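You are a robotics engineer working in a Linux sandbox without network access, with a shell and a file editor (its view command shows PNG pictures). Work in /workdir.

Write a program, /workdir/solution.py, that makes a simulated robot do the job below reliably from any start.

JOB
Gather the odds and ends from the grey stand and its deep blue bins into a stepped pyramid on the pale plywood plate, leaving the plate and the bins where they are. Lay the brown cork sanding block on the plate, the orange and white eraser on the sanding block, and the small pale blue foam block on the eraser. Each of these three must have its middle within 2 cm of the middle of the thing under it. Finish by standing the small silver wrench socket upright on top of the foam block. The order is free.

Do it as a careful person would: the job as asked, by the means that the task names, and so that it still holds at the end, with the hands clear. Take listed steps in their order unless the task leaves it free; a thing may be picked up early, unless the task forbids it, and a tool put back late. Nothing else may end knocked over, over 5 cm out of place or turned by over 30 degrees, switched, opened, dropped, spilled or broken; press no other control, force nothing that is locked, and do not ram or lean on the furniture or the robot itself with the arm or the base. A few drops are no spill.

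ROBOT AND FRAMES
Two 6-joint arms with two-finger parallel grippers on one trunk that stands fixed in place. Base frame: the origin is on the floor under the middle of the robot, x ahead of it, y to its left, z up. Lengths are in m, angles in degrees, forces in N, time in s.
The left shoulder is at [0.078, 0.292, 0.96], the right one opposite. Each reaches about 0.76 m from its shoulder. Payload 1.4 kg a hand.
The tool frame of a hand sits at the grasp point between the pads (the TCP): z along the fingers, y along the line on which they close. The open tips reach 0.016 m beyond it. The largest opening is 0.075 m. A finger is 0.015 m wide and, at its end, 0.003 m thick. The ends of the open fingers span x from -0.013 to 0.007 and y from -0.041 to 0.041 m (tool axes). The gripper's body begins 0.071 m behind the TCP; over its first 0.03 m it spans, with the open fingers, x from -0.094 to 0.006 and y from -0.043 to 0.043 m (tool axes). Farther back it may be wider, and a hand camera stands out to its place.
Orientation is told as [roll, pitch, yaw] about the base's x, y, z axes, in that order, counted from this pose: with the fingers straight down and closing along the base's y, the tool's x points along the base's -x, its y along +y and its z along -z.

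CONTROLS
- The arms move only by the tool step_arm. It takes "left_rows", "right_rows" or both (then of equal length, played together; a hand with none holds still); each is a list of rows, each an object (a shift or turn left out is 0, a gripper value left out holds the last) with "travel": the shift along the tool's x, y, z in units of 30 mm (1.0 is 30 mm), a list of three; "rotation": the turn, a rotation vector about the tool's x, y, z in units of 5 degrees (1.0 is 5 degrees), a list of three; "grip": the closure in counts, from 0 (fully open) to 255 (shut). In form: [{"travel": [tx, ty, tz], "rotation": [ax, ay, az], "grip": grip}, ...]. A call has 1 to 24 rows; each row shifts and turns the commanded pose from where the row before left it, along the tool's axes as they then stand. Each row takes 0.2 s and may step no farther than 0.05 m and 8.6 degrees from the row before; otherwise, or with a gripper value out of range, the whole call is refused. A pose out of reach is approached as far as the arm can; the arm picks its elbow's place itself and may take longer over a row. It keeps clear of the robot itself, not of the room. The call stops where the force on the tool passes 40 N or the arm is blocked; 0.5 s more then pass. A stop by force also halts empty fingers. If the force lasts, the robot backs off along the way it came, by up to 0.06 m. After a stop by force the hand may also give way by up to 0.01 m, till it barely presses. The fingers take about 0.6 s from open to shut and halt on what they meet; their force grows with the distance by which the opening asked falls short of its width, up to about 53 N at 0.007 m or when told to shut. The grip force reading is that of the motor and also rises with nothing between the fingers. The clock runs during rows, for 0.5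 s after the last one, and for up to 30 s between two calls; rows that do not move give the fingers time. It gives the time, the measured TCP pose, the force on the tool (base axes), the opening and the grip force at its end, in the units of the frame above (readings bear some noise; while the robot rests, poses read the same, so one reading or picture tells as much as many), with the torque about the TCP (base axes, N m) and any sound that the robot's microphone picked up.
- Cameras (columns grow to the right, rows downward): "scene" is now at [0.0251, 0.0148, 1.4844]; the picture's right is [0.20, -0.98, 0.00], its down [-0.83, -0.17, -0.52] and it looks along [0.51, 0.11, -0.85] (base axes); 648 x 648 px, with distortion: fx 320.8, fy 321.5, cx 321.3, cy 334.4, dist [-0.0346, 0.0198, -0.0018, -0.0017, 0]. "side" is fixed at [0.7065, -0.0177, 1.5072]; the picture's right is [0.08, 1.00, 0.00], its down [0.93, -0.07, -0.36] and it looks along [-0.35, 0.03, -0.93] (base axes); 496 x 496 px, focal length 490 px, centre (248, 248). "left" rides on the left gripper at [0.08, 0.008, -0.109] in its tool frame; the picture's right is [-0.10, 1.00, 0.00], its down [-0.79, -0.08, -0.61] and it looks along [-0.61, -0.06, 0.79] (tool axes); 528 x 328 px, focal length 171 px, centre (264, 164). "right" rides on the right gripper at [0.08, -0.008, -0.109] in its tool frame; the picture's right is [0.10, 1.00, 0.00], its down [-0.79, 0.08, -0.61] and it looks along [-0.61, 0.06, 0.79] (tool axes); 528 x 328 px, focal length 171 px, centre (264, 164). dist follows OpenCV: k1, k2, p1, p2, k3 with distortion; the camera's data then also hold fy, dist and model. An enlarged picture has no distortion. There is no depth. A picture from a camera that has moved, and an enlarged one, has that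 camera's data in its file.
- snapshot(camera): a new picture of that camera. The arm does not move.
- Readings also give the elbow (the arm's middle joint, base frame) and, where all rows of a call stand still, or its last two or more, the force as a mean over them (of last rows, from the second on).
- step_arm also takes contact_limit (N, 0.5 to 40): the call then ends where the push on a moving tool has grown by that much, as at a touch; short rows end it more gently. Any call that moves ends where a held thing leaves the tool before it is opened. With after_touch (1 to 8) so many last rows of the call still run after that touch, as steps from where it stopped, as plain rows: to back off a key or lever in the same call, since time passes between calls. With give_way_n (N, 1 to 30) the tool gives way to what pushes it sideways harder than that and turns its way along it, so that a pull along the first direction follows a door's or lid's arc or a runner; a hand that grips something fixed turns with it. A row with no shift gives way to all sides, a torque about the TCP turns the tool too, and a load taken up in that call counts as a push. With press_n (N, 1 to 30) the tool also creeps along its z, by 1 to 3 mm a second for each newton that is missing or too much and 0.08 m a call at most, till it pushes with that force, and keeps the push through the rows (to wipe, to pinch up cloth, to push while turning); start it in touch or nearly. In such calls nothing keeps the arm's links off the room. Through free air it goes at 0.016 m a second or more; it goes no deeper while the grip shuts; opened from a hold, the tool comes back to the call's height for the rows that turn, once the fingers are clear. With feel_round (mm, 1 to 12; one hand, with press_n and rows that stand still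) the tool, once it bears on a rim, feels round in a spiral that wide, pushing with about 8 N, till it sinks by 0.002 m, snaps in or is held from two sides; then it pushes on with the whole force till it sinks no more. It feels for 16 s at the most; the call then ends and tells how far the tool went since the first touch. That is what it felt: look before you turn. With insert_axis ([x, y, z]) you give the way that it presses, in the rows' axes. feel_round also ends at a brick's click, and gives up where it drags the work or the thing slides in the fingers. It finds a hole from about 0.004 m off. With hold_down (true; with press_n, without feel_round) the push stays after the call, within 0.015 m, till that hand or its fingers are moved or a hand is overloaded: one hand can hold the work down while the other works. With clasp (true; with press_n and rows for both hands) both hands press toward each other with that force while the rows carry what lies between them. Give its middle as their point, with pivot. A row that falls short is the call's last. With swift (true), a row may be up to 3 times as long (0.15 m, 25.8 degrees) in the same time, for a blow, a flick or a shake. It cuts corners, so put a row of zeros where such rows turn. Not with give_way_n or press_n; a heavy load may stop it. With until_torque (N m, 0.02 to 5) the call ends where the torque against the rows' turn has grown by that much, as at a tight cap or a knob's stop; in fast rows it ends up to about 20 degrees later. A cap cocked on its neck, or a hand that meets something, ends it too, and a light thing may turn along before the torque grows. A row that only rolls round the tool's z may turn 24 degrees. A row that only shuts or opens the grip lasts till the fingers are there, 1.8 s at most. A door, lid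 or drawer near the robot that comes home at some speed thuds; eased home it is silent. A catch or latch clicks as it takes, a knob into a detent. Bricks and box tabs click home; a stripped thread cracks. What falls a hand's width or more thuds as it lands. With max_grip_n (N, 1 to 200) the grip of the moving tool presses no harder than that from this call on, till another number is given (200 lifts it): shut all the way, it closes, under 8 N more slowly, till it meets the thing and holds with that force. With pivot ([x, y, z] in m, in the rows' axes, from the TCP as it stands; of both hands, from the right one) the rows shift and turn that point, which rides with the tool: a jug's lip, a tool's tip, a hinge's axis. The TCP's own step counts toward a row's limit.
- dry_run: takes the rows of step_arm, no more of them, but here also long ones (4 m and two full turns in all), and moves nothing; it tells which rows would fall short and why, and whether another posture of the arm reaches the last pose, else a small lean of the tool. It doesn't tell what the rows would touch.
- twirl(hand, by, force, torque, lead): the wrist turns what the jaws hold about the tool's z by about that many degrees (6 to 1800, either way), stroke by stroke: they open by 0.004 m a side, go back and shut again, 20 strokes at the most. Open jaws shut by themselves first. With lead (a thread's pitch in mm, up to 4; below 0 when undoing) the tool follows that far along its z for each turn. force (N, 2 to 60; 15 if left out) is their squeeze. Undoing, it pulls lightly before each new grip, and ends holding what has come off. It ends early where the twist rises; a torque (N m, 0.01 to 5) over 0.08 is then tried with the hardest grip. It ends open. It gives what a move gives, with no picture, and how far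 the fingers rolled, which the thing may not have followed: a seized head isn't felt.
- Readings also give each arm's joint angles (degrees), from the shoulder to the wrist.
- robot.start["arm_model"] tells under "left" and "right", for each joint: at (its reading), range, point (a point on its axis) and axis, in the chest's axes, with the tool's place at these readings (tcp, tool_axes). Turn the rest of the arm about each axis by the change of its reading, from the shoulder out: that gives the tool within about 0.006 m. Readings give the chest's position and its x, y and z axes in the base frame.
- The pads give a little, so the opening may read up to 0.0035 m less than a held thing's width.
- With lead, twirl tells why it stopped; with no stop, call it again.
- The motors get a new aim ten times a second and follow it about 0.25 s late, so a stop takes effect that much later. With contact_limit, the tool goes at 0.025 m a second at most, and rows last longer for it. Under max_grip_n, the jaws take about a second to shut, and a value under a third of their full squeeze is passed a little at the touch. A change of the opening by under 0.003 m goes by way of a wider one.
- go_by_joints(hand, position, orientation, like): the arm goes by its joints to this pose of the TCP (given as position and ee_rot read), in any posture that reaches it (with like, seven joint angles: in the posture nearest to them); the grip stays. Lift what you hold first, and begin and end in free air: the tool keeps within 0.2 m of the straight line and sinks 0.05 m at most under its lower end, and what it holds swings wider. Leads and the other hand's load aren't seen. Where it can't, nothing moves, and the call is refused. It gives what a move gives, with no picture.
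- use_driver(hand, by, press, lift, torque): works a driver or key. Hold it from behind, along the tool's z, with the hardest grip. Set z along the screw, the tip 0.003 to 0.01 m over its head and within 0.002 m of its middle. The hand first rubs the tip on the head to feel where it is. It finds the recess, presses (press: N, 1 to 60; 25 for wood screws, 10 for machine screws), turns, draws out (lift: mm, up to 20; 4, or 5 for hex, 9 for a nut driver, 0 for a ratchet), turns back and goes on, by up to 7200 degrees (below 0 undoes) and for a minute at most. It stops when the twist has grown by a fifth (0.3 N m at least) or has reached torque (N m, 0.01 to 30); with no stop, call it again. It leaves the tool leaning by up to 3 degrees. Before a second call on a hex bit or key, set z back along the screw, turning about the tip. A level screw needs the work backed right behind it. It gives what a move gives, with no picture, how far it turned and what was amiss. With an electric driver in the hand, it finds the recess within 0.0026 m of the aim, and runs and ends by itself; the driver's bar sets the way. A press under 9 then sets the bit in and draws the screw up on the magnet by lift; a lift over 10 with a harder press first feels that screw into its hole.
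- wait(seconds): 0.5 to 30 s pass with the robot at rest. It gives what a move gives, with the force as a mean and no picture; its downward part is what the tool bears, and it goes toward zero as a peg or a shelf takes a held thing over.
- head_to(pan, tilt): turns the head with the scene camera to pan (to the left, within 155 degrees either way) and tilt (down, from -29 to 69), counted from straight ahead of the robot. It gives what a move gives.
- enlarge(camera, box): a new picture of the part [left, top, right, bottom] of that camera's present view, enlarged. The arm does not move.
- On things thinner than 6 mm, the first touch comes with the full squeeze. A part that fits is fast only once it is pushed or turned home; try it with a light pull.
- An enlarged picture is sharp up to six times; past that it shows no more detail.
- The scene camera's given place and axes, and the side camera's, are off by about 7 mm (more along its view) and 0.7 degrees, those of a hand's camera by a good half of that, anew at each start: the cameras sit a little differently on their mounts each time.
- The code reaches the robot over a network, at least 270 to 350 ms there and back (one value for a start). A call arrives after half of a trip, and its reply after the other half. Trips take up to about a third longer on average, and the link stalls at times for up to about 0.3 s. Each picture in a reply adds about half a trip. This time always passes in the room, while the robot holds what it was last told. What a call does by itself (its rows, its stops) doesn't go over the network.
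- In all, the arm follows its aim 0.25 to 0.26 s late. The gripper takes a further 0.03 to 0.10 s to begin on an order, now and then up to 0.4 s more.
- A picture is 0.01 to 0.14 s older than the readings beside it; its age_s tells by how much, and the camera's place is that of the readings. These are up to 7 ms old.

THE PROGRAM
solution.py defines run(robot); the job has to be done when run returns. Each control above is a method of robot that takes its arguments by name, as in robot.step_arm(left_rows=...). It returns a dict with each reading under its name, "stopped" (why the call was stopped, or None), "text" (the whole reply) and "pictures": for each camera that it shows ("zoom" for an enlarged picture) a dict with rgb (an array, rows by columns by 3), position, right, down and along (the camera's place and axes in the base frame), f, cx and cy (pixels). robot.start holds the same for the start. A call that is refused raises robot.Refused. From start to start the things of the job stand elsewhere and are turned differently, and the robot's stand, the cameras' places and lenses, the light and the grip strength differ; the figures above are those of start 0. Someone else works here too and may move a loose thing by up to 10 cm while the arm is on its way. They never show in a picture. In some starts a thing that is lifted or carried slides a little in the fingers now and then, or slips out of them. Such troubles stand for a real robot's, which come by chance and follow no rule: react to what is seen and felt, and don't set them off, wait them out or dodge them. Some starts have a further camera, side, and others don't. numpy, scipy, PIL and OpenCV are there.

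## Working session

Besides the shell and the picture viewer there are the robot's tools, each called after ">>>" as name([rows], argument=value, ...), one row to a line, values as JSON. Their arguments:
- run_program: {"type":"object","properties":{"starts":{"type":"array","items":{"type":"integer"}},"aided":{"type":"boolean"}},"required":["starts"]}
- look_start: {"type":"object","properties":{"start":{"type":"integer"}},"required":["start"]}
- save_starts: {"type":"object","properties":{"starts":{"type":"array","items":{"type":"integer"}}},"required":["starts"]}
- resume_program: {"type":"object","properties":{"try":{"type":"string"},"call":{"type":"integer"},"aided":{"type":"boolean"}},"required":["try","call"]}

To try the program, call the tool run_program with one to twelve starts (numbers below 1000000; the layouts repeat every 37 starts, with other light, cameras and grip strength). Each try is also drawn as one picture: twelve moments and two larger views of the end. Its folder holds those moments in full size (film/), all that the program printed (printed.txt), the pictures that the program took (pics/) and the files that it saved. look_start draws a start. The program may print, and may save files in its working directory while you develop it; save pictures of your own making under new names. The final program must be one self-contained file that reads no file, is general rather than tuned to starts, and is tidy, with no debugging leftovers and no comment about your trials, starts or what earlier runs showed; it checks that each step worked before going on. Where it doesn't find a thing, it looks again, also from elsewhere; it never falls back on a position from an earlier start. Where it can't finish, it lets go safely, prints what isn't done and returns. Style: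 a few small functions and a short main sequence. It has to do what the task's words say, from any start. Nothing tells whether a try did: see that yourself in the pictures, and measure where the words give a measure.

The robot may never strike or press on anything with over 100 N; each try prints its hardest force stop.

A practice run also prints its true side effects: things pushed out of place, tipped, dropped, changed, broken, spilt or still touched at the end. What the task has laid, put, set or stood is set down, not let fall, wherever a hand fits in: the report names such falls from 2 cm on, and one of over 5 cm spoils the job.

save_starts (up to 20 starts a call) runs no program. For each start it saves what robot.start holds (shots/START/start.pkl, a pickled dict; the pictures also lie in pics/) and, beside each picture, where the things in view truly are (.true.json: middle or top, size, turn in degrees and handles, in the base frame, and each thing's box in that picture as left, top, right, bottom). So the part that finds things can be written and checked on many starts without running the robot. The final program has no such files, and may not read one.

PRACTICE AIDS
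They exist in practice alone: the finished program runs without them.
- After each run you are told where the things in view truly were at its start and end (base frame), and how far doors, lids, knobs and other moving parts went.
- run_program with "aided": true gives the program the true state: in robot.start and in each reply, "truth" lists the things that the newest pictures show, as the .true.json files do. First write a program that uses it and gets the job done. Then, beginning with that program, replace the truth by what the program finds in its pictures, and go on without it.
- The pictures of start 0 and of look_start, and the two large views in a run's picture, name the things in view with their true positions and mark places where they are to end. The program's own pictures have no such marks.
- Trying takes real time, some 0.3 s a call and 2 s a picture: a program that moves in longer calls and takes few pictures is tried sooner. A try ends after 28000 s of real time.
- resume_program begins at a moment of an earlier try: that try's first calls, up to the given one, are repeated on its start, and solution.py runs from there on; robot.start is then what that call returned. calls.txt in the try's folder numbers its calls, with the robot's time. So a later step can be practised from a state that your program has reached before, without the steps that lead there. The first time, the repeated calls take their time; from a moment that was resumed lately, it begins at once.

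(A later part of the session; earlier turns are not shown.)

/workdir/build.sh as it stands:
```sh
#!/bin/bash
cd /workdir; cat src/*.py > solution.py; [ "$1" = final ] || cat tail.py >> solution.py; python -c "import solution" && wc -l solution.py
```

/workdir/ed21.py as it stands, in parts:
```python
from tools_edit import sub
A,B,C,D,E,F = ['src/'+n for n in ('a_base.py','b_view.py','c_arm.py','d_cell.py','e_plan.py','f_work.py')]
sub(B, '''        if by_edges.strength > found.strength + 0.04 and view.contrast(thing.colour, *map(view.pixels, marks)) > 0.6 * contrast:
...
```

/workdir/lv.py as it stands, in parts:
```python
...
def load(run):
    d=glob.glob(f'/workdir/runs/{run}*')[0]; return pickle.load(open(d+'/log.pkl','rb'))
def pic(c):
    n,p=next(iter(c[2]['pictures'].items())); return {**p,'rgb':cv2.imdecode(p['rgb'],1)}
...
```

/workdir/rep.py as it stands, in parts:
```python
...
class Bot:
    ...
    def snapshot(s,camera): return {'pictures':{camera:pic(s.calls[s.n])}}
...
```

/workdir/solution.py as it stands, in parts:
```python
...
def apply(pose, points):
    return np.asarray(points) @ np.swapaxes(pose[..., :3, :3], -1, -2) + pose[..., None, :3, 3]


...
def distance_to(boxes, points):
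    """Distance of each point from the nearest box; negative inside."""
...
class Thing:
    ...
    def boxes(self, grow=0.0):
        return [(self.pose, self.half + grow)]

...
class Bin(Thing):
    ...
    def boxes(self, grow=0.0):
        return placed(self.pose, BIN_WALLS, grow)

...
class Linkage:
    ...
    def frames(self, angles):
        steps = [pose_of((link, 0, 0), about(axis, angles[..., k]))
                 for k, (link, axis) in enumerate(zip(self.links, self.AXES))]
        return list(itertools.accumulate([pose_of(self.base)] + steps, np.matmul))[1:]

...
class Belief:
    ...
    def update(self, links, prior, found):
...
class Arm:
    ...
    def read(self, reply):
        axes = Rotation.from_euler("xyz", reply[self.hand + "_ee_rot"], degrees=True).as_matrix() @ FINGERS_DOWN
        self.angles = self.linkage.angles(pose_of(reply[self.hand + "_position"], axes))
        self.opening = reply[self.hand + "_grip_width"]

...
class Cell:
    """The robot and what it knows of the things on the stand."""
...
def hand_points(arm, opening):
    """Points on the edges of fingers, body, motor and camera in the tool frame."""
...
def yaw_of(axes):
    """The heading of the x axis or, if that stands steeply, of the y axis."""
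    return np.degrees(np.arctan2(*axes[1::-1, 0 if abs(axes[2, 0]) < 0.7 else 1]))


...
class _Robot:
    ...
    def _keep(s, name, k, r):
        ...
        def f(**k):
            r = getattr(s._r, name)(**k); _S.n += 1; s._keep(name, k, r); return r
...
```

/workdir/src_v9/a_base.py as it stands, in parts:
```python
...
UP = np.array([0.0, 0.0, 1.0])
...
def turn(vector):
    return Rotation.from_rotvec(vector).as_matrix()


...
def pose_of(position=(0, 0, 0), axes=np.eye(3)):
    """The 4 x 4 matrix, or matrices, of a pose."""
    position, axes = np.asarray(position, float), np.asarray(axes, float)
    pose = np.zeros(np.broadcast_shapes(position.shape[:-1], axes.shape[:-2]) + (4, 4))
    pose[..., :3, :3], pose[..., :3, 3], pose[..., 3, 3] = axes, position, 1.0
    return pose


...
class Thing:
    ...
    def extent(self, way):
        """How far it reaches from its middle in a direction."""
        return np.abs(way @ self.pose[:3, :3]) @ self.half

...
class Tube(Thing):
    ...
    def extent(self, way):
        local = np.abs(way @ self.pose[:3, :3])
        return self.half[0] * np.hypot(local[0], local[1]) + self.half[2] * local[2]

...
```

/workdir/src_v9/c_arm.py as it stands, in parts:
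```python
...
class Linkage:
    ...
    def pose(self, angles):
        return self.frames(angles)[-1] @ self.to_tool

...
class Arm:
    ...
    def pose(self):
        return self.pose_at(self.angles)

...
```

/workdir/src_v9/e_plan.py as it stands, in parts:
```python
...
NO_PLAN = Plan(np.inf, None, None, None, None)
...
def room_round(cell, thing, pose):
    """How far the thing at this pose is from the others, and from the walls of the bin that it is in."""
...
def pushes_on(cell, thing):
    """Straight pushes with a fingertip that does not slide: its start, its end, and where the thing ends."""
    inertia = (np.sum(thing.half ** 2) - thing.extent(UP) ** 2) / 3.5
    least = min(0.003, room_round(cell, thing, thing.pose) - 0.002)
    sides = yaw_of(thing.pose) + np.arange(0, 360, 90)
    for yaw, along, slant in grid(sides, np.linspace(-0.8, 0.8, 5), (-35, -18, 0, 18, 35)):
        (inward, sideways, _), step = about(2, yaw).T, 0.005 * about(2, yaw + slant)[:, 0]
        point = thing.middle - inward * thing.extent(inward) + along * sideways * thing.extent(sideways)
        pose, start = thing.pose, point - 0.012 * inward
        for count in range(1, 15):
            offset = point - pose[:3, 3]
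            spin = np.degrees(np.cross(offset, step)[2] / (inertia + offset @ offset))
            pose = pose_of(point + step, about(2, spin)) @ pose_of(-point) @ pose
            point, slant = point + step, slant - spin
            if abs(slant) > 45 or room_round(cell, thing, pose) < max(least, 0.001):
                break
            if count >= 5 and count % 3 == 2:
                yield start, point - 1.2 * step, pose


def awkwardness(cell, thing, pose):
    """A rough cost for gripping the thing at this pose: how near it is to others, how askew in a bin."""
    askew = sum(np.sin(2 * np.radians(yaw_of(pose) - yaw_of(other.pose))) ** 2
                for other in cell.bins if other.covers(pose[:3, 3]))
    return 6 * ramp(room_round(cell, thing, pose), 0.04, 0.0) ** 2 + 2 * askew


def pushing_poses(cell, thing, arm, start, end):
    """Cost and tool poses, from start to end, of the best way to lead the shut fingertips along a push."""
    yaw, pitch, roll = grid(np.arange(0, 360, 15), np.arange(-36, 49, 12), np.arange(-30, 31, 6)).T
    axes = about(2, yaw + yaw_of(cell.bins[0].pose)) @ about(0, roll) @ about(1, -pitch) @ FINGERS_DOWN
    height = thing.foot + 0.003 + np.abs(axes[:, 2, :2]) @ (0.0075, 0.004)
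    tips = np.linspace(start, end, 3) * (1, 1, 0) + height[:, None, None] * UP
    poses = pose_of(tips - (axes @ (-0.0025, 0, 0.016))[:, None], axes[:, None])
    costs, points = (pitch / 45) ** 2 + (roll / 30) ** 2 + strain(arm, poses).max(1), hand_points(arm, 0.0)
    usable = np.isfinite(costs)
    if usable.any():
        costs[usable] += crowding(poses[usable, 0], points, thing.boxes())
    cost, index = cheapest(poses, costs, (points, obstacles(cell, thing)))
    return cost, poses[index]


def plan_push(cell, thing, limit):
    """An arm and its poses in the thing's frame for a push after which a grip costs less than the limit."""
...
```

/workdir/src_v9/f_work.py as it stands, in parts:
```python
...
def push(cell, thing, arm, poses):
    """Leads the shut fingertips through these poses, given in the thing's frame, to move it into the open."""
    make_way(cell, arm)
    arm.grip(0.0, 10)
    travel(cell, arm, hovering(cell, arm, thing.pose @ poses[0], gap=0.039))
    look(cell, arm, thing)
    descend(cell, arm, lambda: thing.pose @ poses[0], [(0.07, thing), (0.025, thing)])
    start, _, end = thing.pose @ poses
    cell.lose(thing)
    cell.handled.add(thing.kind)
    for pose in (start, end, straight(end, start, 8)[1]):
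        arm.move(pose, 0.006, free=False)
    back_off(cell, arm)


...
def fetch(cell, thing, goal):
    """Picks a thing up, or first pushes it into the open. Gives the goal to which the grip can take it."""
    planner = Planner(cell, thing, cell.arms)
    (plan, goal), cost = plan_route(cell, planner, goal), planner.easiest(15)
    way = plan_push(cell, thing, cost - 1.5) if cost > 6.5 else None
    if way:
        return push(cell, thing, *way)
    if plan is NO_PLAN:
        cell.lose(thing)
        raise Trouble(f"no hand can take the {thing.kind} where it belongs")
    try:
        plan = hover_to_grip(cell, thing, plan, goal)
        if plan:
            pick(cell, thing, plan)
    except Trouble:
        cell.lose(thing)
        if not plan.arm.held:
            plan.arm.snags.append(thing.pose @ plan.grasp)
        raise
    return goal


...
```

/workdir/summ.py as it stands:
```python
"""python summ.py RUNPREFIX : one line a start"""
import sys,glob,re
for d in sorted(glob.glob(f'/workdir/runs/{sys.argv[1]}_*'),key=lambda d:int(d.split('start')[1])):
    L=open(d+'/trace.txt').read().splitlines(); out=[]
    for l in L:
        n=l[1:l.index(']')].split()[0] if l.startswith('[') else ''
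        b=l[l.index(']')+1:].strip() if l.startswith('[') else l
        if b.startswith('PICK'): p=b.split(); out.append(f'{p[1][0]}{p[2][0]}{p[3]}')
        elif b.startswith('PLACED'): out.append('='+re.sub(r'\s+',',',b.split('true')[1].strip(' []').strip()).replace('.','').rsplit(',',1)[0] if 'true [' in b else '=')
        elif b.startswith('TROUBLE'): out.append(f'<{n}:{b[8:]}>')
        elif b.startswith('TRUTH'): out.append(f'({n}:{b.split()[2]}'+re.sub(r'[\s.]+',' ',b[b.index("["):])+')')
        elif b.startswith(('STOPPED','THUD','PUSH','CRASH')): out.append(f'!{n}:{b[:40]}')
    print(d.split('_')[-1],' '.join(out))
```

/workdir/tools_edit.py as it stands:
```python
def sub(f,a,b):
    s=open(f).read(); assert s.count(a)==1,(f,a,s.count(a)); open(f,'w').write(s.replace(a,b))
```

View /tmp/lv.png

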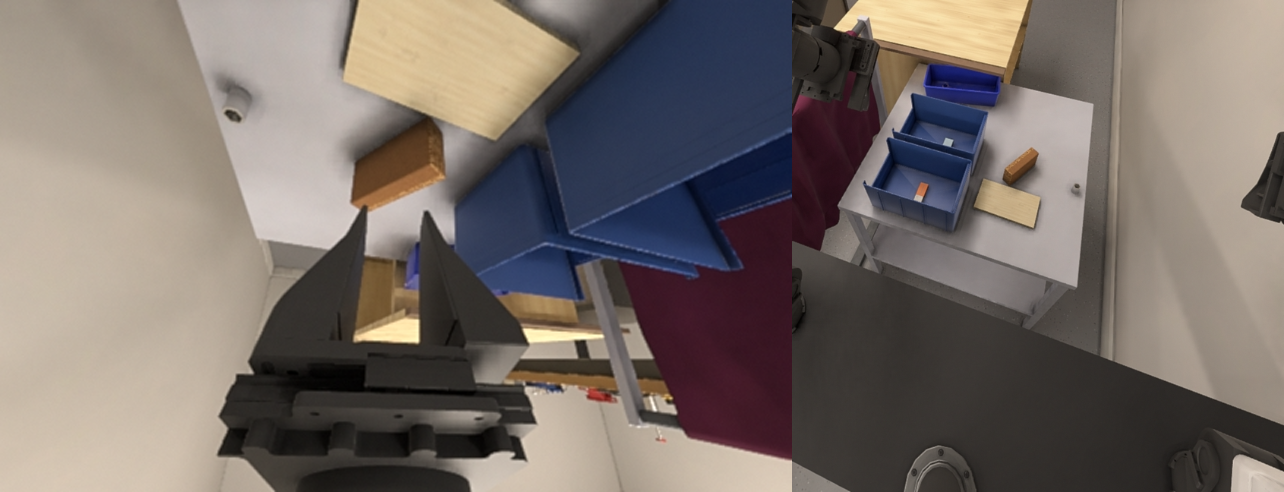

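```bash
cd /workdir && cat > ed22.py <<'EOF'
from tools_edit import sub
A,B,C,D,E,F = ['src/'+n for n in ('a_base.py','b_view.py','c_arm.py','d_cell.py','e_plan.py','f_work.py')]
sub(E, '''        point = thing.middle - inward * thing.extent(inward) + along * sideways * thing.extent(sideways)
''', '''        point = thing.middle - inward * thing.extent(inward) + along * sideways * thing.extent(sideways)
        point[2] = thing.foot + 0.003
''')
sub(E, '''            offset = point - pose[:3, 3]
''', '''            offset = (point - pose[:3, 3]) * (1, 1, 0)
''')
sub(E, '''    height = thing.foot + 0.003 + np.abs(axes[:, 2, :2]) @ (0.0075, 0.004)
    tips = np.linspace(start, end, 3) * (1, 1, 0) + height[:, None, None] * UP
''', '''    tips = np.linspace(start, end, 3) + (np.abs(axes[:, 2, :2]) @ (0.0075, 0.004))[:, None, None] * UP
''')
open(E,'a').write('''

def plan_topple(cell, thing):
    """An arm and its poses in the thing's frame for a push high on a thing that stands on edge, to lay it flat."""
    best, limit = None, np.inf
    for inward, arm in itertools.product((thing.pose[:3, 2], -thing.pose[:3, 2]), cell.arms):
        rise, edge = thing.extent(UP) * UP, thing.middle + thing.half[2] * inward
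        lying = pose_of(edge - rise, turn(np.cross(UP, inward) * np.pi / 2)) @ pose_of(rise - edge) @ thing.pose
        start = thing.middle - (thing.half[2] + 0.012) * inward + 0.4 * rise
        cost, poses = pushing_poses(cell, thing, arm, start, edge + 0.005 * inward + 0.4 * rise)
        cost += awkwardness(cell, thing, lying) + 20 * (room_round(cell, thing, lying) < 0)
        if cost < limit:
            best, limit = (arm, np.linalg.inv(thing.pose) @ poses), cost
    return best
''')
sub(F, '''    way = plan_push(cell, thing, cost - 1.5) if cost > 6.5 else None
    if way:
''', '''    on_edge = plan is NO_PLAN and thing.kind != "socket" and abs(thing.pose[2, 2]) < 0.5
    way = plan_topple(cell, thing) if on_edge else plan_push(cell, thing, cost - 1.5) if cost > 6.5 else None
    if way:
''')
sub(F, '''    """Leads the shut fingertips through these poses, given in the thing's frame, to move it into the open."""''',
 '''    """Leads the shut fingertips through these poses, given in the thing's frame, to shift it or lay it flat."""''')
sub(F, '''    """Picks a thing up, or first pushes it into the open. Gives the goal to which the grip can take it."""''',
 '''    """Picks a thing up, or first pushes it so that it can be. Gives the goal to which the grip can take it."""''')
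EOF
python ed22.py && ./build.sh && sed -i 's/^\(.*\)hand=.left. if .left_rows. in k else .right./\1hand="left" if "left_rows" in k else "right"\n\1if hand+"_position" not in calls[i-1][2]: continue/' t75.py && python t75.py 030_start85 030_start90 030_start91 031_start91 031_start97; tail -30 runs/030_start85/trace.txt | cut -c1-200
```

```text
2010 solution.py
runs/030_start85 call 59 stopped in row 7 ( of 7 grip call 58 t since 2.9 w 0.0221 F 25.1 False
  grip at [410. 156. 630.] [13.6, -15.2, -6.4]  from [410. 156. 630.]  stop [409. 153. 692.] [13.1, -14.9, -6.4]
runs/030_start85 call 80 stopped in row 8 ( of 8 grip call 79 t since 3.2 w 0.0211 F 24.6 False
  grip at [431. 160. 621.] [4.2, -38.8, -117.9]  from [431. 160. 621.]  stop [418. 172. 709.] [2.9, -38.9, -117.4]
runs/030_start90 call 47 stopped in row 8 ( of 15 grip call 45 t since 4.5 w 0.0213 F 21.0 False
  grip at [313. 271. 626.] [-0.9, -8.8, 0.7]  from [318. 271. 692.]  stop [320. 196. 770.] [-3.1, -6.9, 15.6]
runs/030_start91 call 91 stopped in row 9 ( of 9 grip call 90 t since 3.7 w 0.065 F 44.8 False
  grip at [675.  10. 644.] [28.4, -52.3, -15.1]  from [675.  10. 644.]  stop [671.   8. 667.] [27.1, -51.7, -14.2]
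runs/031_start91 call 67 stopped in row 8 ( of 8 grip call 66 t since 2.9 w 0.0631 F 22.1 False
  grip at [403. 257. 620.] [2.8, -25.3, 88.8]  from [403. 257. 620.]  stop [405. 258. 707.] [2.2, -25.4, 89.0]
   eraser [404. 262. 610.] 173.0 -> [406. 247. 610.] -155.0 tilt 0
runs/031_start97 call 19 stopped in row 6 ( of 6 grip call 18 t since 2.9 w 0.0619 F 45.4 False
  grip at [609.   4. 631.] [6.7, -46.1, -4.0]  from [609.   4. 631.]  stop [604.   1. 657.] [6.0, -45.6, -3.6]
   sanding block [627.  -5. 615.] -180.0 -> [625.  18. 615.] 175.0 tilt 0
[134 366.0]   locate eraser False bin:0.93/0.69/1
[134 366.0] INSPECT [400. 100.] ['eraser']
[135 371.1]     move l 395 miss [-2.3 -1.4  9.7]
[136 376.2]     move r 495 miss [-0.5 -1.9  0.6]
[137 376.2]   look r z0.798 jump [-0.  -0.2  2.1]  blo:1.00/0.72/0 pla:0.98/0.60/2 soc:0.60/0.67/1 bin:0.82/0.66/1
[137 376.2]   locate eraser False bin:0.82/0.66/1
[137 376.2] INSPECT [ 400. -100.] ['eraser']
[138 380.8]     move r 235 miss [ 0.5 -1.6 -2.1]
[139 380.8]   look r z0.791 jump [-1.  -0.8  0.3]  blo:1.00/0.67/1 soc:0.55/0.60/2 pla:0.99/0.69/3 bin:0.51/0.68/0 bin:0.85/0.56/1
[139 380.8]   locate eraser False bin:0.85/0.56/1
[139 380.8] INSPECT [ 400. -300.] ['eraser']
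[140 384.2]     move r 191 miss [4.  2.4 1.4]
[141 384.2]   look r z0.794 jump [-1.8  0.3 -0.8]  soc:0.55/0.65/2 blo:1.00/0.67/3 pla:0.99/0.57/3 bin:0.89/0.62/2
[141 384.2]   locate eraser False era:0.00/0.00/0
[141 384.2] INSPECT [620. 100.] ['eraser']
[142 388.3]     move r 303 miss [-1.2  0.9 -4.3]
[143 393.2]     move l 422 miss [-2.6 -1.3 -2.1]
[144 393.2]   look l z0.787 jump [ 3.3 -0.5 -0. ]  foa:0.95/0.63/1 blo:0.99/0.60/0 soc:0.76/0.56/1 bin:0.67/0.78/0 bin:0.89/0.67/5
[144 393.2]   locate eraser False bin:0.89/0.67/5
[144 393.2] INSPECT [ 620. -100.] ['eraser']
[145 398.9]     move l 410 miss [ 0.6 -2.3 11.7]
[146 403.5]     move r 411 miss [2.9 1.4 3.3]
[147 403.5]   look r z0.793 jump [ 0.8 -0.3  0.3]  bin:0.39/0.68/1 bin:0.77/0.62/1
[147 403.5]   locate eraser False era:0.34/0.19/0
[147 403.5] INSPECT [ 620. -300.] ['eraser']
[148 408.7]     move r 152 miss [-0.4  0.6 -5.7]
[149 408.7]   look r z0.787 jump [0. 0. 0.]  
[149 408.7]   locate eraser False era:0.00/0.00/0
[150 414.0]     move r 393 miss [-2.5  0.7 -6. ]
[150 414.0] END
```

>>> run_program(starts=[112], aided=true)

```text
start 112: the program ran to its end; ended at 266 s after 129 calls; force stops 0; side effects: none; picture: runs/033_start112/film.png
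truly, at the start (base frame, m): sanding block middle [0.639, -0.024, 0.615], turned 180.0 degrees; plywood hatch blank middle [0.49, -0.001, 0.606], turned -93.0 degrees; eraser middle [0.437, 0.227, 0.61], turned 180.0 degrees; foam offcut middle [0.607, 0.207, 0.615], turned 180.0 degrees; wrench socket middle [0.585, -0.169, 0.614], turned 32.0 degrees; tubing bin middle [0.437, 0.227, 0.662], turned 180.0 degrees; spares bin middle [0.607, 0.227, 0.662], turned 180.0 degrees; maroon dust sheet middle [0.347, 0.501, 0.67], its own corners [[0.671, 0.532, 0.372], [0.042, 0.516, 0.382], [0.008, 0.474, 0.484], [0.666, 0.474, 0.492]], 7% lying open
truly, at the end (base frame, m): sanding block middle [0.491, 0.0, 0.627], turned -93.0 degrees; plywood hatch blank middle [0.49, -0.001, 0.606], turned -93.0 degrees; eraser middle [0.496, -0.004, 0.648], turned 89.0 degrees; foam offcut middle [0.494, -0.004, 0.664], turned 164.0 degrees; wrench socket middle [0.494, -0.004, 0.689], turned 38.0 degrees
the left arm stopped: stopped in row 6 (left hand): the held thing left the tool; the commanded pose is now the measured one
the eraser has slipped out of the fingers
the foam is not where it was
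The stack stands.
```

```bash
cd /workdir && cat tail_exp.py | head -40; python summ.py 033; grep -ln "resume" *.py | head
```

```text
def _socket_truth(cell):
    t = _S.truth['socket']; return t, np.array(t['centre']) + _S.off
def _run(robot):
    cell = Cell(robot); survey(cell); _S.off = cell.things['plate'].middle - _S.truth['plate']['centre']
    thing = cell.things['socket']; goal = Goal(cell.things['plate'])
    plan = hover_to_grip(cell, thing, Planner(cell, thing, cell.arms).plan(goal), goal)
    arm = pick(cell, thing, plan)
    arm.close_up((arm.pose() @ arm.held.pose)[None, :3, 3] + grid(*[(-.015, .015)] * 3))
    spot = max(list(free_spots(cell, arm.held, cell.stand.middle))[:4], key=lambda g: distance_to(cell.boxes(), np.float32([g.spot + .003 * UP]))[0]).spot
    travel(cell, arm, pose_of(spot + .085 * UP, about(1, -40) @ FINGERS_DOWN))
    arm.move(pose_of(spot + .035 * UP, about(1, -48) @ FINGERS_DOWN))
    arm.grip(0.06); arm.held = None; robot.wait(seconds=3); back_off(cell, arm, 0.05)
    for a in cell.arms: park(cell, a)
    cell.head.close_up(corners(WORK_AREA)); t, p = _socket_truth(cell); _log('LIES', t)
    cell.head.close_up(corners(around(p, .06)))
    for yaw in (-70, -25, 20, 65):
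        try:
            pose = pose_of(p + (.06 if yaw % 2 else .15) * UP, about(2, yaw) @ FINGERS_DOWN)
            if arm.margin(pose) < 2: continue
            travel(cell, arm, hovering(cell, arm, pose, 0)); look(cell, arm)
            arm.close_up(corners(around(p, .04)))
        except Trouble as e: _log('T', e)
    park(cell, arm)
start112 br1.7 (17:block[ 0 -4 0 ] tilt 0) =1,1 el1.1 !44:STOPPED stopped in row 6 (left hand): th <44:the left arm stopped: stopped in row 6 (left hand): the held thing left the tool; the commanded pose is now the measured one> el1.3 =5,-4 fl4.1 <72:the foam is not where it was> fl2.0 (94:foam[4 0 4 ] tilt 1) =-2,0 sr0.4 =0,0
```

```bash
cd /workdir && python - <<'EOF'
import pickle, solution
calls,_=pickle.load(open('runs/033_start112/log.pkl','rb'))
c=calls[0][2]
keep={k:c[k] for k in ('arm_model','chest position','chest axes')}
open('tail_resume.py','w').write('''

_run2 = _run
def _run(robot):
    if 'arm_model' not in robot.start:
        robot.step_arm(left_rows=[{'grip': 0}, {}], right_rows=[{'grip': 0}, {}])
        st = dict(robot.wait(seconds=0.5)); st['pictures'] = {c: robot.snapshot(camera=c)['pictures'][c] for c in ('scene', 'left', 'right')}
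        st.update(%r); robot.start = st
    init = Cell.__init__
    def init2(c, r): init(c, r); c.handled.update(%r)
    Cell.__init__ = init2
    _run2(robot)
''' % (keep, ['block']))
EOF
./build.sh && cat tail_resume.py >> solution.py && python -c "import solution"
```

```text
2010 solution.py
```

>>> resume_program(try="032_start112", call=22, aided=true)

```text
start 112: the program crashed; ended at 48 s after 0 calls; force stops 0; side effects: sander tipped; picture: runs/034_start112/film.png
truly, at the start (base frame, m): sanding block middle [0.639, -0.024, 0.615], turned 180.0 degrees; plywood hatch blank middle [0.49, -0.001, 0.606], turned -93.0 degrees; eraser middle [0.437, 0.227, 0.61], turned 180.0 degrees; foam offcut middle [0.607, 0.207, 0.615], turned 180.0 degrees; wrench socket middle [0.585, -0.169, 0.614], turned 32.0 degrees; tubing bin middle [0.437, 0.227, 0.662], turned 180.0 degrees; spares bin middle [0.607, 0.227, 0.662], turned 180.0 degrees; maroon dust sheet middle [0.347, 0.501, 0.67], its own corners [[0.671, 0.532, 0.372], [0.042, 0.516, 0.382], [0.008, 0.474, 0.484], [0.666, 0.474, 0.492]], 7% lying open
truly, at the end (base frame, m): sanding block middle [0.595, -0.012, 0.631], turned 149.0 degrees; plywood hatch blank middle [0.488, -0.001, 0.606], turned -92.0 degrees; eraser middle [0.437, 0.227, 0.61], turned 180.0 degrees; foam offcut middle [0.607, 0.207, 0.615], turned 180.0 degrees; wrench socket middle [0.585, -0.169, 0.614], turned 32.0 degrees
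Traceback (most recent call last):
  File "solution.py", line 2008, in run
    try: _run(_Robot(robot))
         ~~~~^^^^^^^^^^^^^^^
  File "solution.py", line 2022, in _run
    _run2(robot)
    ~~~~~^^^^^^^
  File "solution.py", line 1873, in run
    cell = Cell(robot)
  File "solution.py", line 2020, in init2
    def init2(c, r): init(c, r); c.handled.update(['block'])
                     ~~~~^^^^^^
  File "solution.py", line 1932, in <lambda>
    new = lambda *a, **k: w(old, *a, **k)
                          ~^^^^^^^^^^^^^^
  File "solution.py", line 1936, in _
    def _(old, c, r): old(c, r); _S.cell = c
                      ~~~^^^^^^
  File "solution.py", line 890, in __init__
    self.arms = [Arm(robot, hand, self.belief) for hand in ("left", "right")]
                 ~~~^^^^^^^^^^^^^^^^^^^^^^^^^^
  File "solution.py", line 719, in __init__
    picture = robot.start["pictures"][hand]
              ~~~~~~~~~~~~~~~~~~~~~~~^^^^^^
KeyError: 'left'
```

```bash
cd /workdir && python - <<'EOF'
open('tail_resume.py','w').write('''

_run2 = _run
def _run(robot):
    robot.step_arm(left_rows=[{'grip': 0}, {}], right_rows=[{'grip': 0}, {}])
    st = {**robot.start, **robot.wait(seconds=0.5)}; st['pictures'] = {c: robot.snapshot(camera=c)['pictures'][c] for c in ('scene', 'left', 'right')}
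    robot.start = st; robot._keep('start', {}, st)
    init = Cell.__init__
    def init2(c, r): init(c, r); c.handled.update(['block'])
    Cell.__init__ = init2
    _run2(robot)
''')
EOF
./build.sh && cat tail_resume.py >> solution.py && python -c "import solution"
```

```text
2010 solution.py
```

>>> resume_program(try="032_start112", call=22, aided=true)

```text
start 112: the program ran to its end; ended at 699 s after 170 calls; force stops 0; side effects: sander tipped; picture: runs/035_start112/film.png
truly, at the start (base frame, m): sanding block middle [0.639, -0.024, 0.615], turned 180.0 degrees; plywood hatch blank middle [0.49, -0.001, 0.606], turned -93.0 degrees; eraser middle [0.437, 0.227, 0.61], turned 180.0 degrees; foam offcut middle [0.607, 0.207, 0.615], turned 180.0 degrees; wrench socket middle [0.585, -0.169, 0.614], turned 32.0 degrees; tubing bin middle [0.437, 0.227, 0.662], turned 180.0 degrees; spares bin middle [0.607, 0.227, 0.662], turned 180.0 degrees; maroon dust sheet middle [0.347, 0.501, 0.67], its own corners [[0.671, 0.532, 0.372], [0.042, 0.516, 0.382], [0.008, 0.474, 0.484], [0.666, 0.474, 0.492]], 7% lying open
truly, at the end (base frame, m): sanding block middle [0.576, 0.12, 0.631], turned 169.0 degrees; plywood hatch blank middle [0.488, -0.001, 0.606], turned -92.0 degrees; eraser middle [0.428, 0.233, 0.61], turned 178.0 degrees; foam offcut middle [0.592, 0.232, 0.615], turned 172.0 degrees; wrench socket middle [0.585, -0.169, 0.614], turned 32.0 degrees; tubing bin middle [0.428, 0.234, 0.662], turned 178.0 degrees; maroon dust sheet middle [0.347, 0.501, 0.67], its own corners [[0.671, 0.532, 0.372], [0.042, 0.516, 0.382], [0.008, 0.474, 0.484], [0.666, 0.474, 0.492]], 7% lying open
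the left arm stopped: held up
the left fingers stopped: out of reach
the left arm stopped: held up
the left arm stopped: held up
the left arm stopped: held up
the left arm stopped: held up
the left arm stopped: held up
the left arm stopped: held up
the left arm stopped: held up
the left arm stopped: held up
the left arm stopped: held up
the left arm stopped: held up
the left arm stopped: held up
the left arm stopped: held up
the left arm stopped: held up
the left arm stopped: held up
the left arm stopped: held up
the left arm stopped: held up
the left arm stopped: held up
the left arm stopped: held up
the left arm stopped: held up
the left arm stopped: held up
the left arm stopped: held up
Not stacked: block, eraser, foam, socket
```

```bash
cd /workdir && head -90 runs/035_start112/trace.txt | cut -c1-190
```

```text
[  6  51.3]   head True bin:0.66/0.60/8 [445.1 237.  662.5] 
[  6  51.3]   head True bin:0.87/0.63/3 [616.3 234.7 662.5] 
[  6  51.3]   head True pla:0.95/0.67/2 [494.7   6.1 606. ] [6.7 7.1 0. ]
[  6  51.3]   head True blo:0.99/0.72/0 [603.3  -6.2 631. ] [ 8.3  5.8 -0. ]
[  7  51.3]   head True era:1.00/0.60/0 [442.1 232.9 610. ] [ 5.1  5.9 -0. ]
[  8  51.3]   head True foa:0.98/0.41/0 [612.9 209.4 615. ] [5.9 2.4 0. ]
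[  9  51.3]   head True soc:1.22/0.49/0 [ 596.5 -164.1  614. ] [11.5  4.9  0. ]
[  9  51.3]   head True sta:0.64/0.68/0 [640.6 125.5 600. ] 
[  9  51.3] PUSH block left y-15 p36 r-6 [-24.5 -19.1  28.6] [24.  40.4  0. ]
[ 10  70.8]     grip 0.0000 -> 0.0001 
[ 11  76.1]     move l 543 miss [-0.6 -0.8  0.3]
[ 12  76.1]   look l z0.720 jump [ -9.5 -17.9   9.6]  blo:0.98/0.69/7 blo:0.98/0.69/5 blo:0.98/0.69/7 blo:0.98/0.69/7 soc:0.82/0.58/5 bin:0.84/0.66/2
[ 13  78.8]     move l 19 miss [-4.   1.2 -4.8]
[ 14  80.1]     move l 6 miss [-0.9  1.  -2. ]
[ 15  81.8]     move l 24 miss [ 0.5 -0.4 -0.2]
[ 16  81.8]   look l z0.684 jump [-2.2  0.1  0. ]  blo:1.00/0.72/2 blo:1.00/0.72/0 blo:1.00/0.72/2 blo:1.00/0.72/2 pla:0.96/0.67/0 soc:0.77/0.62/2 bin:0.83/0.73/1
[ 17  84.1]     move l 3 miss [-1.4  0.9 -1.7]
[ 18  85.4]     move l 2 miss [ 0.6 -0.5  1.8]
[ 19  88.3]     move l 27 miss [ 1.4 -1.4  0.6]
[ 20  91.7]    TRUTH moved block [17. 34.  0.] tilt 90
[ 20  91.7]     move l 48 miss [ 4.2 -0.4  4.7]
[ 21  93.8]    TRUTH moved block [1. 3. 0.] tilt 90
[ 21  93.8]     move l 10 miss [-1.7  1.5 -3.5]
[ 21  93.8] INSPECT [596.2 -10.6 630.8] ['block']
[ 22  96.4]     move l 149 miss [-0.6 -1.1  1.8]
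[ 23  96.4]   look l z0.775 jump [ 3.4 -3.5  2.1]  pla:0.99/0.65/3 soc:0.60/0.62/1 bin:0.81/0.61/1
[ 23  96.4]   locate block True blo:0.99/0.71/0 [611.7  26.3 631. ] yaw159 [-1.3  1.3 -0. ] 158.0
[ 23  96.4] PUSH block left y-0 p25 r-18 [ 0.8 29.5 29.5] [-16.7 -43.9  -0. ]
[ 24 103.4]     grip 0.0000 -> 0.0001 
[ 25 106.7]     move l 133 miss [2.9 1.8 0.1]
[ 26 106.7]   look l z0.727 jump [ 1.7  3.6 -2.7]  blo:0.99/0.72/4 blo:1.00/0.72/2 blo:0.99/0.72/4 blo:0.99/0.72/4 foa:0.81/0.43/1 soc:0.91/0.58/1 bin:0.75/0.56/1
[ 27 109.5]     move l 44 miss [ 4.8 -0.8 -0.2]
[ 28 109.5]    LOOSENED
[ 28 109.5]   look l z0.685 jump [0.8 0.4 0.6]  blo:0.98/0.70/2 blo:0.99/0.73/1 blo:0.99/0.73/1 blo:0.99/0.73/1 soc:0.83/0.57/2 bin:0.76/0.53/0
[ 29 111.9]     move l 4 miss [-4.3  2.  -3.1]
[ 30 113.2]     move l 6 miss [-2.1  0.3 -0.7]
[ 31 114.4]     move l 2 miss [ 8.3 -3.3 11.5]
[ 32 116.1]     move l 15 miss [-3.6  0.8 -5.6]
[ 33 118.8]     move l 19 miss [ 5.6 -1.7 14.5]
[ 34 121.8]    TRUTH moved block [ -7. -18.   0.] tilt 89
[ 34 121.8]    TRUTH moved foam [ -5. -26.   1.] tilt 1
[ 34 121.8]    TRUTH moved bin1 [ -5. -27.   2.] tilt 1
[ 34 121.8]     move l 50 miss [19.2  9.7 15.3]
[ 35 124.5]    TRUTH moved foam [ 0. -2. -1.] tilt 0
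[ 35 124.5]    TRUTH moved bin1 [ 0. -1. -2.] tilt 0
[ 35 124.5]     move l 23 miss [15.8  3.8 15.3]
[ 35 124.5] INSPECT [611.4  27.3 630.9] ['block']
[ 36 128.5]    TRUTH moved block [-8. -5.  0.] tilt 90
[ 36 128.5]     move l 142 miss [-1.7  1.1 -1.2]
[ 37 128.5]   look l z0.771 jump [-0.1 -1.7  2.4]  pla:1.00/0.69/2 soc:0.76/0.50/1 bin:0.00/0.00/0 bin:0.27/0.26/3
[ 37 128.5]   locate block True blo:0.99/0.71/1 [594.3   4.1 631. ] yaw152 [-2.7  2.1 -0. ] 151.0
[ 37 128.5] PUSH block left y-15 p36 r0 [-23.7 -20.9  28.3] [22.  41.5  0. ]
[ 38 134.4]     grip 0.0000 -> 0.0001 
[ 39 136.5]     move l 91 miss [ 0.6 -0.4  0.6]
[ 40 136.5]   look l z0.720 jump [-1.9  0.3 -0.6]  blo:0.98/0.72/1 blo:0.98/0.72/1 blo:0.98/0.72/1 blo:0.98/0.72/1 soc:0.86/0.58/1 bin:0.00/0.00/0
[ 41 138.8]     move l 37 miss [-0.1  0.3 -0.3]
[ 42 138.8]   look l z0.684 jump [-0.9  0.8 -0. ]  blo:0.99/0.71/1 blo:1.00/0.71/0 blo:0.99/0.71/1 blo:0.99/0.71/1 pla:0.99/0.66/0 soc:0.82/0.63/1 bin:0.00/0.00/0
[ 43 141.6]     move l 25 miss [ 0.8 -1.9  2. ]
[ 44 144.9]    TRUTH moved block [15. 33.  0.] tilt 90
[ 44 144.9]     move l 48 miss [-3.8  0.8 -1.7]
[ 45 147.3]     move l 7 miss [ 3.6 -2.2  3.7]
[ 45 147.3] INSPECT [593.3   5.4 630.9] ['block']
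[ 46 149.9]     move l 147 miss [-0.9  1.   0.8]
[ 47 149.9]   look l z0.774 jump [ 0.6 -0.8  1.9]  pla:1.00/0.62/1 soc:0.63/0.66/0 bin:0.24/0.32/5
[ 47 149.9]   locate block True blo:0.99/0.70/0 [608.5  38.1 631. ] yaw153 [-3.5  3.1 -0. ] 152.0
[ 47 149.9] PUSH block left y-0 p24 r-12 [ 3.5 26.9 29.5] [-21.3 -41.9  -0. ]
[ 48 164.7]     grip 0.0000 -> 0.0001 
[ 49 168.4]     move l 128 miss [ 2.1 -1.1  0.6]
[ 50 168.4]   look l z0.737 jump [ 4.3  1.3 -2.4]  blo:1.00/0.72/4 blo:1.00/0.72/2 blo:1.00/0.72/4 blo:1.00/0.72/4 foa:0.63/0.02/0 soc:0.88/0.54/1 bin:0.24/0.19/0
[ 51 170.8]     move l 12 miss [-2.2  0.7 -3.8]
[ 52 173.8]     move l 43 miss [ 24.3 -16.7  36.6]
[ 52 173.8] TROUBLE the left arm stopped: held up
[ 53 175.6]    TRUTH moved foam [1. 7. 0.] tilt 0
[ 53 175.6]    TRUTH moved bin1 [1. 7. 0.] tilt 0
[ 53 175.6]     grip 0.0201 -> 0.0200 
[ 53 175.6] PUSH block left y-0 p37 r-18 [ 1.  27.5 28.8] [-21.6 -41.7  -0. ]
[ 54 190.5]     grip 0.0000 -> 0.0001 
[ 55 194.4]     move l 43 miss [-14.2  13.1 -21.8]
[ 56 194.4]    LOOSENED
[ 56 194.4]   look l z0.717 jump [-0.2  2.2  0.3]  blo:0.99/0.69/1 blo:1.00/0.73/1 blo:1.00/0.73/1 blo:1.00/0.73/1 soc:0.89/0.59/1 bin:0.34/0.28/2
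[ 57 197.2]     move l 17 miss [-6.   4.6 -8.8]
[ 58 199.1]    TRUTH moved foam [-2.  2.  0.] tilt 0
[ 58 199.1]    TRUTH moved bin1 [-1.  3.  0.] tilt 0
[ 58 199.1]     move l 12 miss [ -5.8   5.  -10.5]
[ 59 201.0]    TRUTH moved foam [-1.  2.  0.] tilt 0
[ 59 201.0]     move l 13 miss [ -6.3   5.4 -11.9]
[ 60 202.9]    TRUTH moved foam [-1.  2.  0.] tilt 0
[ 60 202.9]    TRUTH moved bin1 [-1.  2.  0.] tilt 0
[ 60 202.9]     move l 14 miss [ -7.8   5.9 -13.5]
[ 61 204.9]    TRUTH moved foam [1. 5. 0.] tilt 0
```

View /workdir/runs/035_start112/film.png

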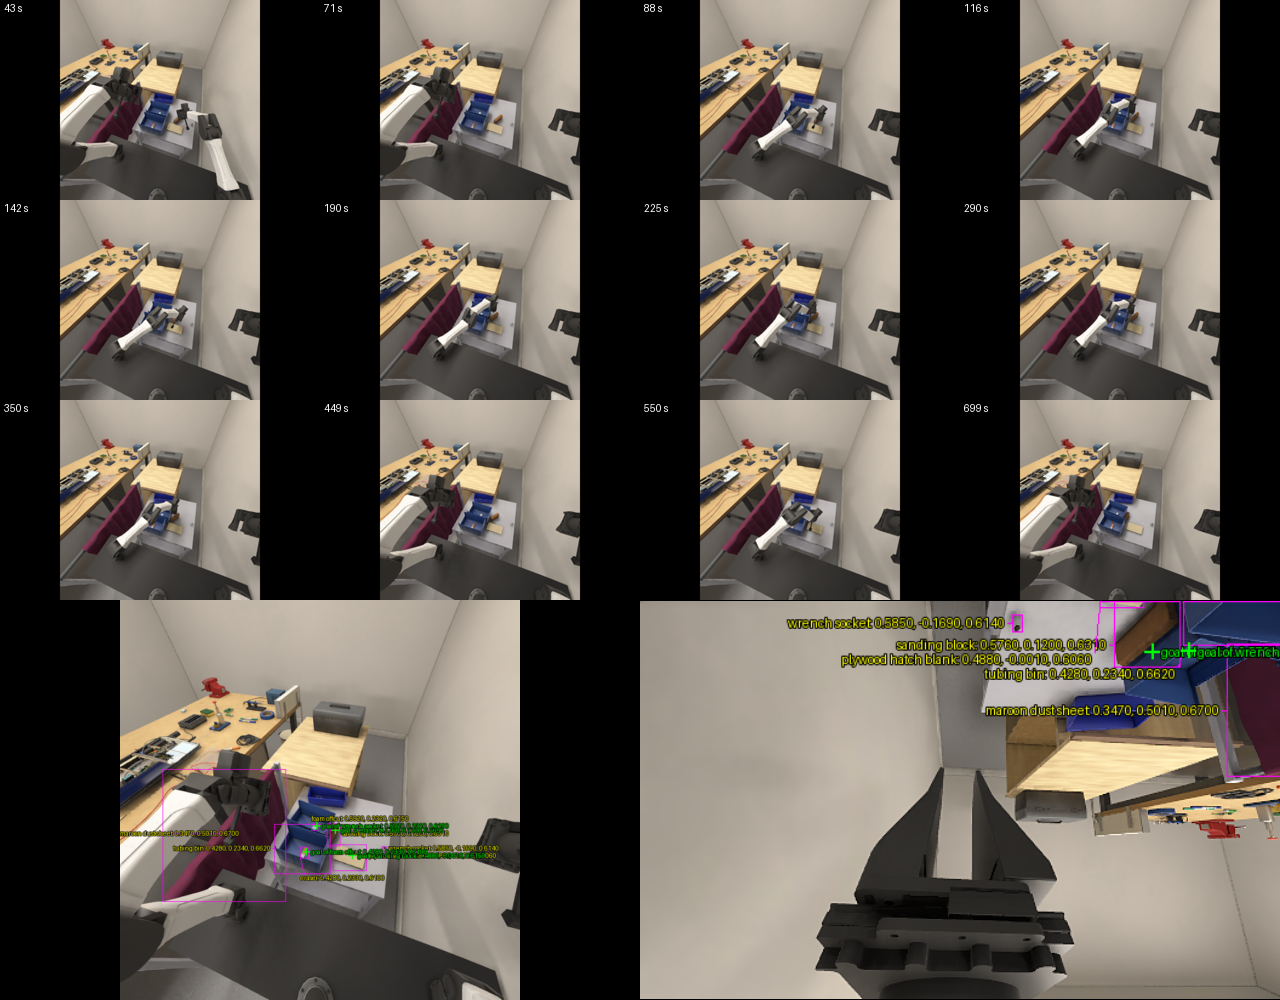

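```bash
cd /workdir && ./build.sh >/dev/null; cat lv.py | head -40; cat > t76.py <<'EOF'
import sys,pickle,io,numpy as np
import solution as S
from solution import *
np.set_printoptions(precision=1,suppress=True,linewidth=200)
calls,_=pickle.load(open('runs/035_start112/log.pkl','rb'))
class U(pickle.Unpickler):
    def persistent_load(s,p): return None
off=len(calls)-171
def state(i):
    while calls[i][3] is None: i-=1
    return U(io.BytesIO(calls[i][3])).load()
for n in (30,31,32,33,34,52,55):
    c=calls[n+off][2]; cell=state(n+off); arm=cell.arms[0]; arm.read(c)
    P=hand_points(arm,0.0); W=apply(arm.pose(),P)
    d=distance_to([b for o in cell.bins for b in o.boxes()],np.float32(W)); k=d.argmin()
    fr=arm.linkage.frames(arm.angles+arm.offsets.value)
    print(n,'tcp',arm.pose()[:3,3]*1000,'nearest',d[k]*1000,P[k]*1000,W[k]*1000,'angles',arm.angles,'joints',[f[:3,3]*1000 for f in fr[2:]], c['left_contact_force'])
print([b.middle*1000 for b in cell.bins],[yaw_of(b.pose) for b in cell.bins])
EOF
python t76.py
```

```text
"""python lv.py RUN call call ... : draws the fits on the pictures of these calls -> /tmp/lv.png"""
import sys,pickle,types,io,glob,cv2,numpy as np
src=''.join(open(f).read() for f in sorted(glob.glob('/workdir/src/*.py')))
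m=types.ModuleType('solmod'); sys.modules['solmod']=m; exec(src,m.__dict__)
def load(run):
    d=glob.glob(f'/workdir/runs/{run}*')[0]; return pickle.load(open(d+'/log.pkl','rb'))
def pic(c):
    n,p=next(iter(c[2]['pictures'].items())); return {**p,'rgb':cv2.imdecode(p['rgb'],1)}
class U(pickle.Unpickler):
    def persistent_load(s,k): return None if k=='robot' else np.zeros((648,648,3),np.uint8)
def state(c): return U(io.BytesIO(c[3])).load()
def tile(calls,fits,n,k=1.5,raw=False):
    im=pic(calls[n])['rgb'][...,::-1]; k=k*528/max(im.shape[1],528) if im.shape[0]!=im.shape[1] else k*328/im.shape[0]
    im=cv2.resize(im,None,fx=k,fy=k,interpolation=cv2.INTER_CUBIC)
    for f in fits:
        if f[0]==n and not raw:
            for e in f[6]:
                if np.abs(e).max()<5000: cv2.polylines(im,[np.round(((e+.5)*k-.5)*16).astype(np.int32)],False,(0,255,0) if f[7] else (0,0,255),1,cv2.LINE_AA,4)
    cv2.putText(im,str(n),(4,16),0,.6,(0,255,255),2); return im
def sheet(ims,cols=2):
    h=max(i.shape[0] for i in ims); w=max(i.shape[1] for i in ims); out=np.zeros((h*((len(ims)+cols-1)//cols),w*cols,3),np.uint8)
    for k,i in enumerate(ims): out[k//cols*h:k//cols*h+i.shape[0],k%cols*w:k%cols*w+i.shape[1]]=i
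    return out
if __name__=='__main__':
    calls,fits=load(sys.argv[1]); a=[x for x in sys.argv[2:] if x!='raw']
    ns=[int(x) for x in a] or [n for n,c in enumerate(calls) if n and c[2]['pictures']]
    k=1.5 if len(ns)<=6 else 1 if len(ns)<=12 else .75
    cv2.imwrite('/tmp/lv.png',sheet([tile(calls,fits,n,k,'raw' in sys.argv) for n in ns],2 if len(ns)<=6 else 3 if len(ns)<=12 else 5)); print('ok',ns)
30 tcp [611.3  57.6 684.4] nearest 14.929816 [  7.   26.  -63.8] [579.7 100.  728.9] angles [-20.3  -6.4  23.7  41.8  -9.2 -26.1] joints [array([326.2, 205.1, 986.5]), array([552.5, 124.2, 910.1]), array([585.9, 112.3, 845.1]), array([585.9, 112.3, 845.1])] [7.6, -3.5, -2.9]
31 tcp [621.7  54.  696.6] nearest 22.058016 [  7.  26. -60.] [590.   95.9 736.3] angles [-20.3  -6.6  22.1  41.4  -9.2 -26. ] joints [array([326. , 205.1, 987.7]), array([554.6, 123.4, 919.2]), array([590.3, 110.7, 855.6]), array([590.3, 110.7, 855.6])] [3.8, -1.3, -1.3]
32 tcp [609.8  58.1 679.5] nearest 13.070381 [  7.   26.  -67.5] [576.8 101.5 727.6] angles [-20.3  -5.9  23.8  41.5  -9.2 -26.1] joints [array([326.3, 204.9, 984.4]), array([551.9, 124.2, 905.7]), array([585. , 112.4, 840.5]), array([585. , 112.4, 840.5])] [-0.2, -0.4, 2.7]
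33 tcp [618.9  55.5 675.4] nearest 13.614237 [  7.  26. -75.] [581.4 101.4 728.7] angles [-20.3  -3.1  19.4  41.5  -9.  -26.1] joints [array([327.2, 204.6, 971.4]), array([554.8, 123.3, 899.5]), array([589.6, 110.9, 835.3]), array([589.6, 110.9, 835.3])] [-1.6, 0.7, 4.8]
34 tcp [615.6  23.  676.3] nearest 29.599243 [  6.  43. -95.] [567.2  89.3 740.9] angles [-24.   -2.2  17.7  40.2  -5.3 -29.3] joints [array([320.6, 187.5, 967.1]), array([543.3,  91.2, 898.4]), array([579.3,  75.7, 835.6]), array([579.3,  75.7, 835.6])] [5.3, 0.9, 4.6]
52 tcp [640.8  49.6 719.7] nearest 42.64548 [  6.4  22.2 -48. ] [612.4  82.1 751. ] angles [-21.7  -3.3   9.7  47.8  -4.  -24.4] joints [array([324.7, 198.4, 973.6]), array([558.3, 108.6, 942.3]), array([596.4,  94. , 880.5]), array([596.4,  94. , 880.5])] [-22.5, 7.9, 10.4]
55 tcp [598.4  80.  716.1] nearest 13.634472 [  5.8  18.2 -36. ] [572.  105.2 734.4] angles [-20.6 -27.2  64.7   9.2  -2.6 -27.3] joints [array([ 300.1,  213.1, 1079.5]), array([486.5, 145.5, 923.7]), array([532.1, 129. , 867.8]), array([532.1, 129. , 867.8])] [6.8, -1.7, -2.6]
[array([432.8, 230.3, 662.5]), array([601.4, 233. , 662.5])] [np.float64(89.98960914350685), np.float64(91.38974793070867)]
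```

```bash
cd /workdir && python - <<'EOF'
import lv,cv2,numpy as np
calls,fits=lv.load('035')
off=len(calls)-171
print(off,[ (n,c[0]) for n,c in enumerate(calls[:14])])
ims=[cv2.imread('runs/032_start112/pics/000_left.png')]
for n in (28,):
    ims.append(lv.pic(calls[n+off])['rgb'][...,::-1])
ims=[cv2.resize(np.ascontiguousarray(i),None,fx=1.4,fy=1.4,interpolation=cv2.INTER_CUBIC) for i in ims]
import glob
f=sorted(glob.glob('runs/035_start112/film/*'));print(f)
b=[cv2.imread(x) for x in (f[3],f[5])]; print(b[0].shape)
h,w=b[0].shape[:2]
b=[cv2.resize(x[int(.42*h):int(.42*h)+int(.36*w*459/739),int(.33*w):int(.69*w)],(739,459),interpolation=cv2.INTER_CUBIC) for x in b]
cv2.imwrite('/tmp/lv.png',np.vstack([np.hstack(ims),np.hstack(b)]))
EOF
```

```text
1 [(0, 'start'), (1, 'step_arm'), (2, 'wait'), (3, 'snapshot'), (4, 'snapshot'), (5, 'snapshot'), (6, 'start'), (7, 'enlarge'), (8, 'enlarge'), (9, 'enlarge'), (10, 'enlarge'), (11, 'step_arm'), (12, 'step_arm'), (13, 'snapshot')]
['runs/035_start112/film/00_43s.png', 'runs/035_start112/film/01_71s.png', 'runs/035_start112/film/02_88s.png', 'runs/035_start112/film/03_116s.png', 'runs/035_start112/film/04_142s.png', 'runs/035_start112/film/05_190s.png', 'runs/035_start112/film/06_225s.png', 'runs/035_start112/film/07_290s.png', 'runs/035_start112/film/08_350s.png', 'runs/035_start112/film/09_449s.png', 'runs/035_start112/film/10_550s.png', 'runs/035_start112/film/11_699s.png']
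(400, 640, 3)
```

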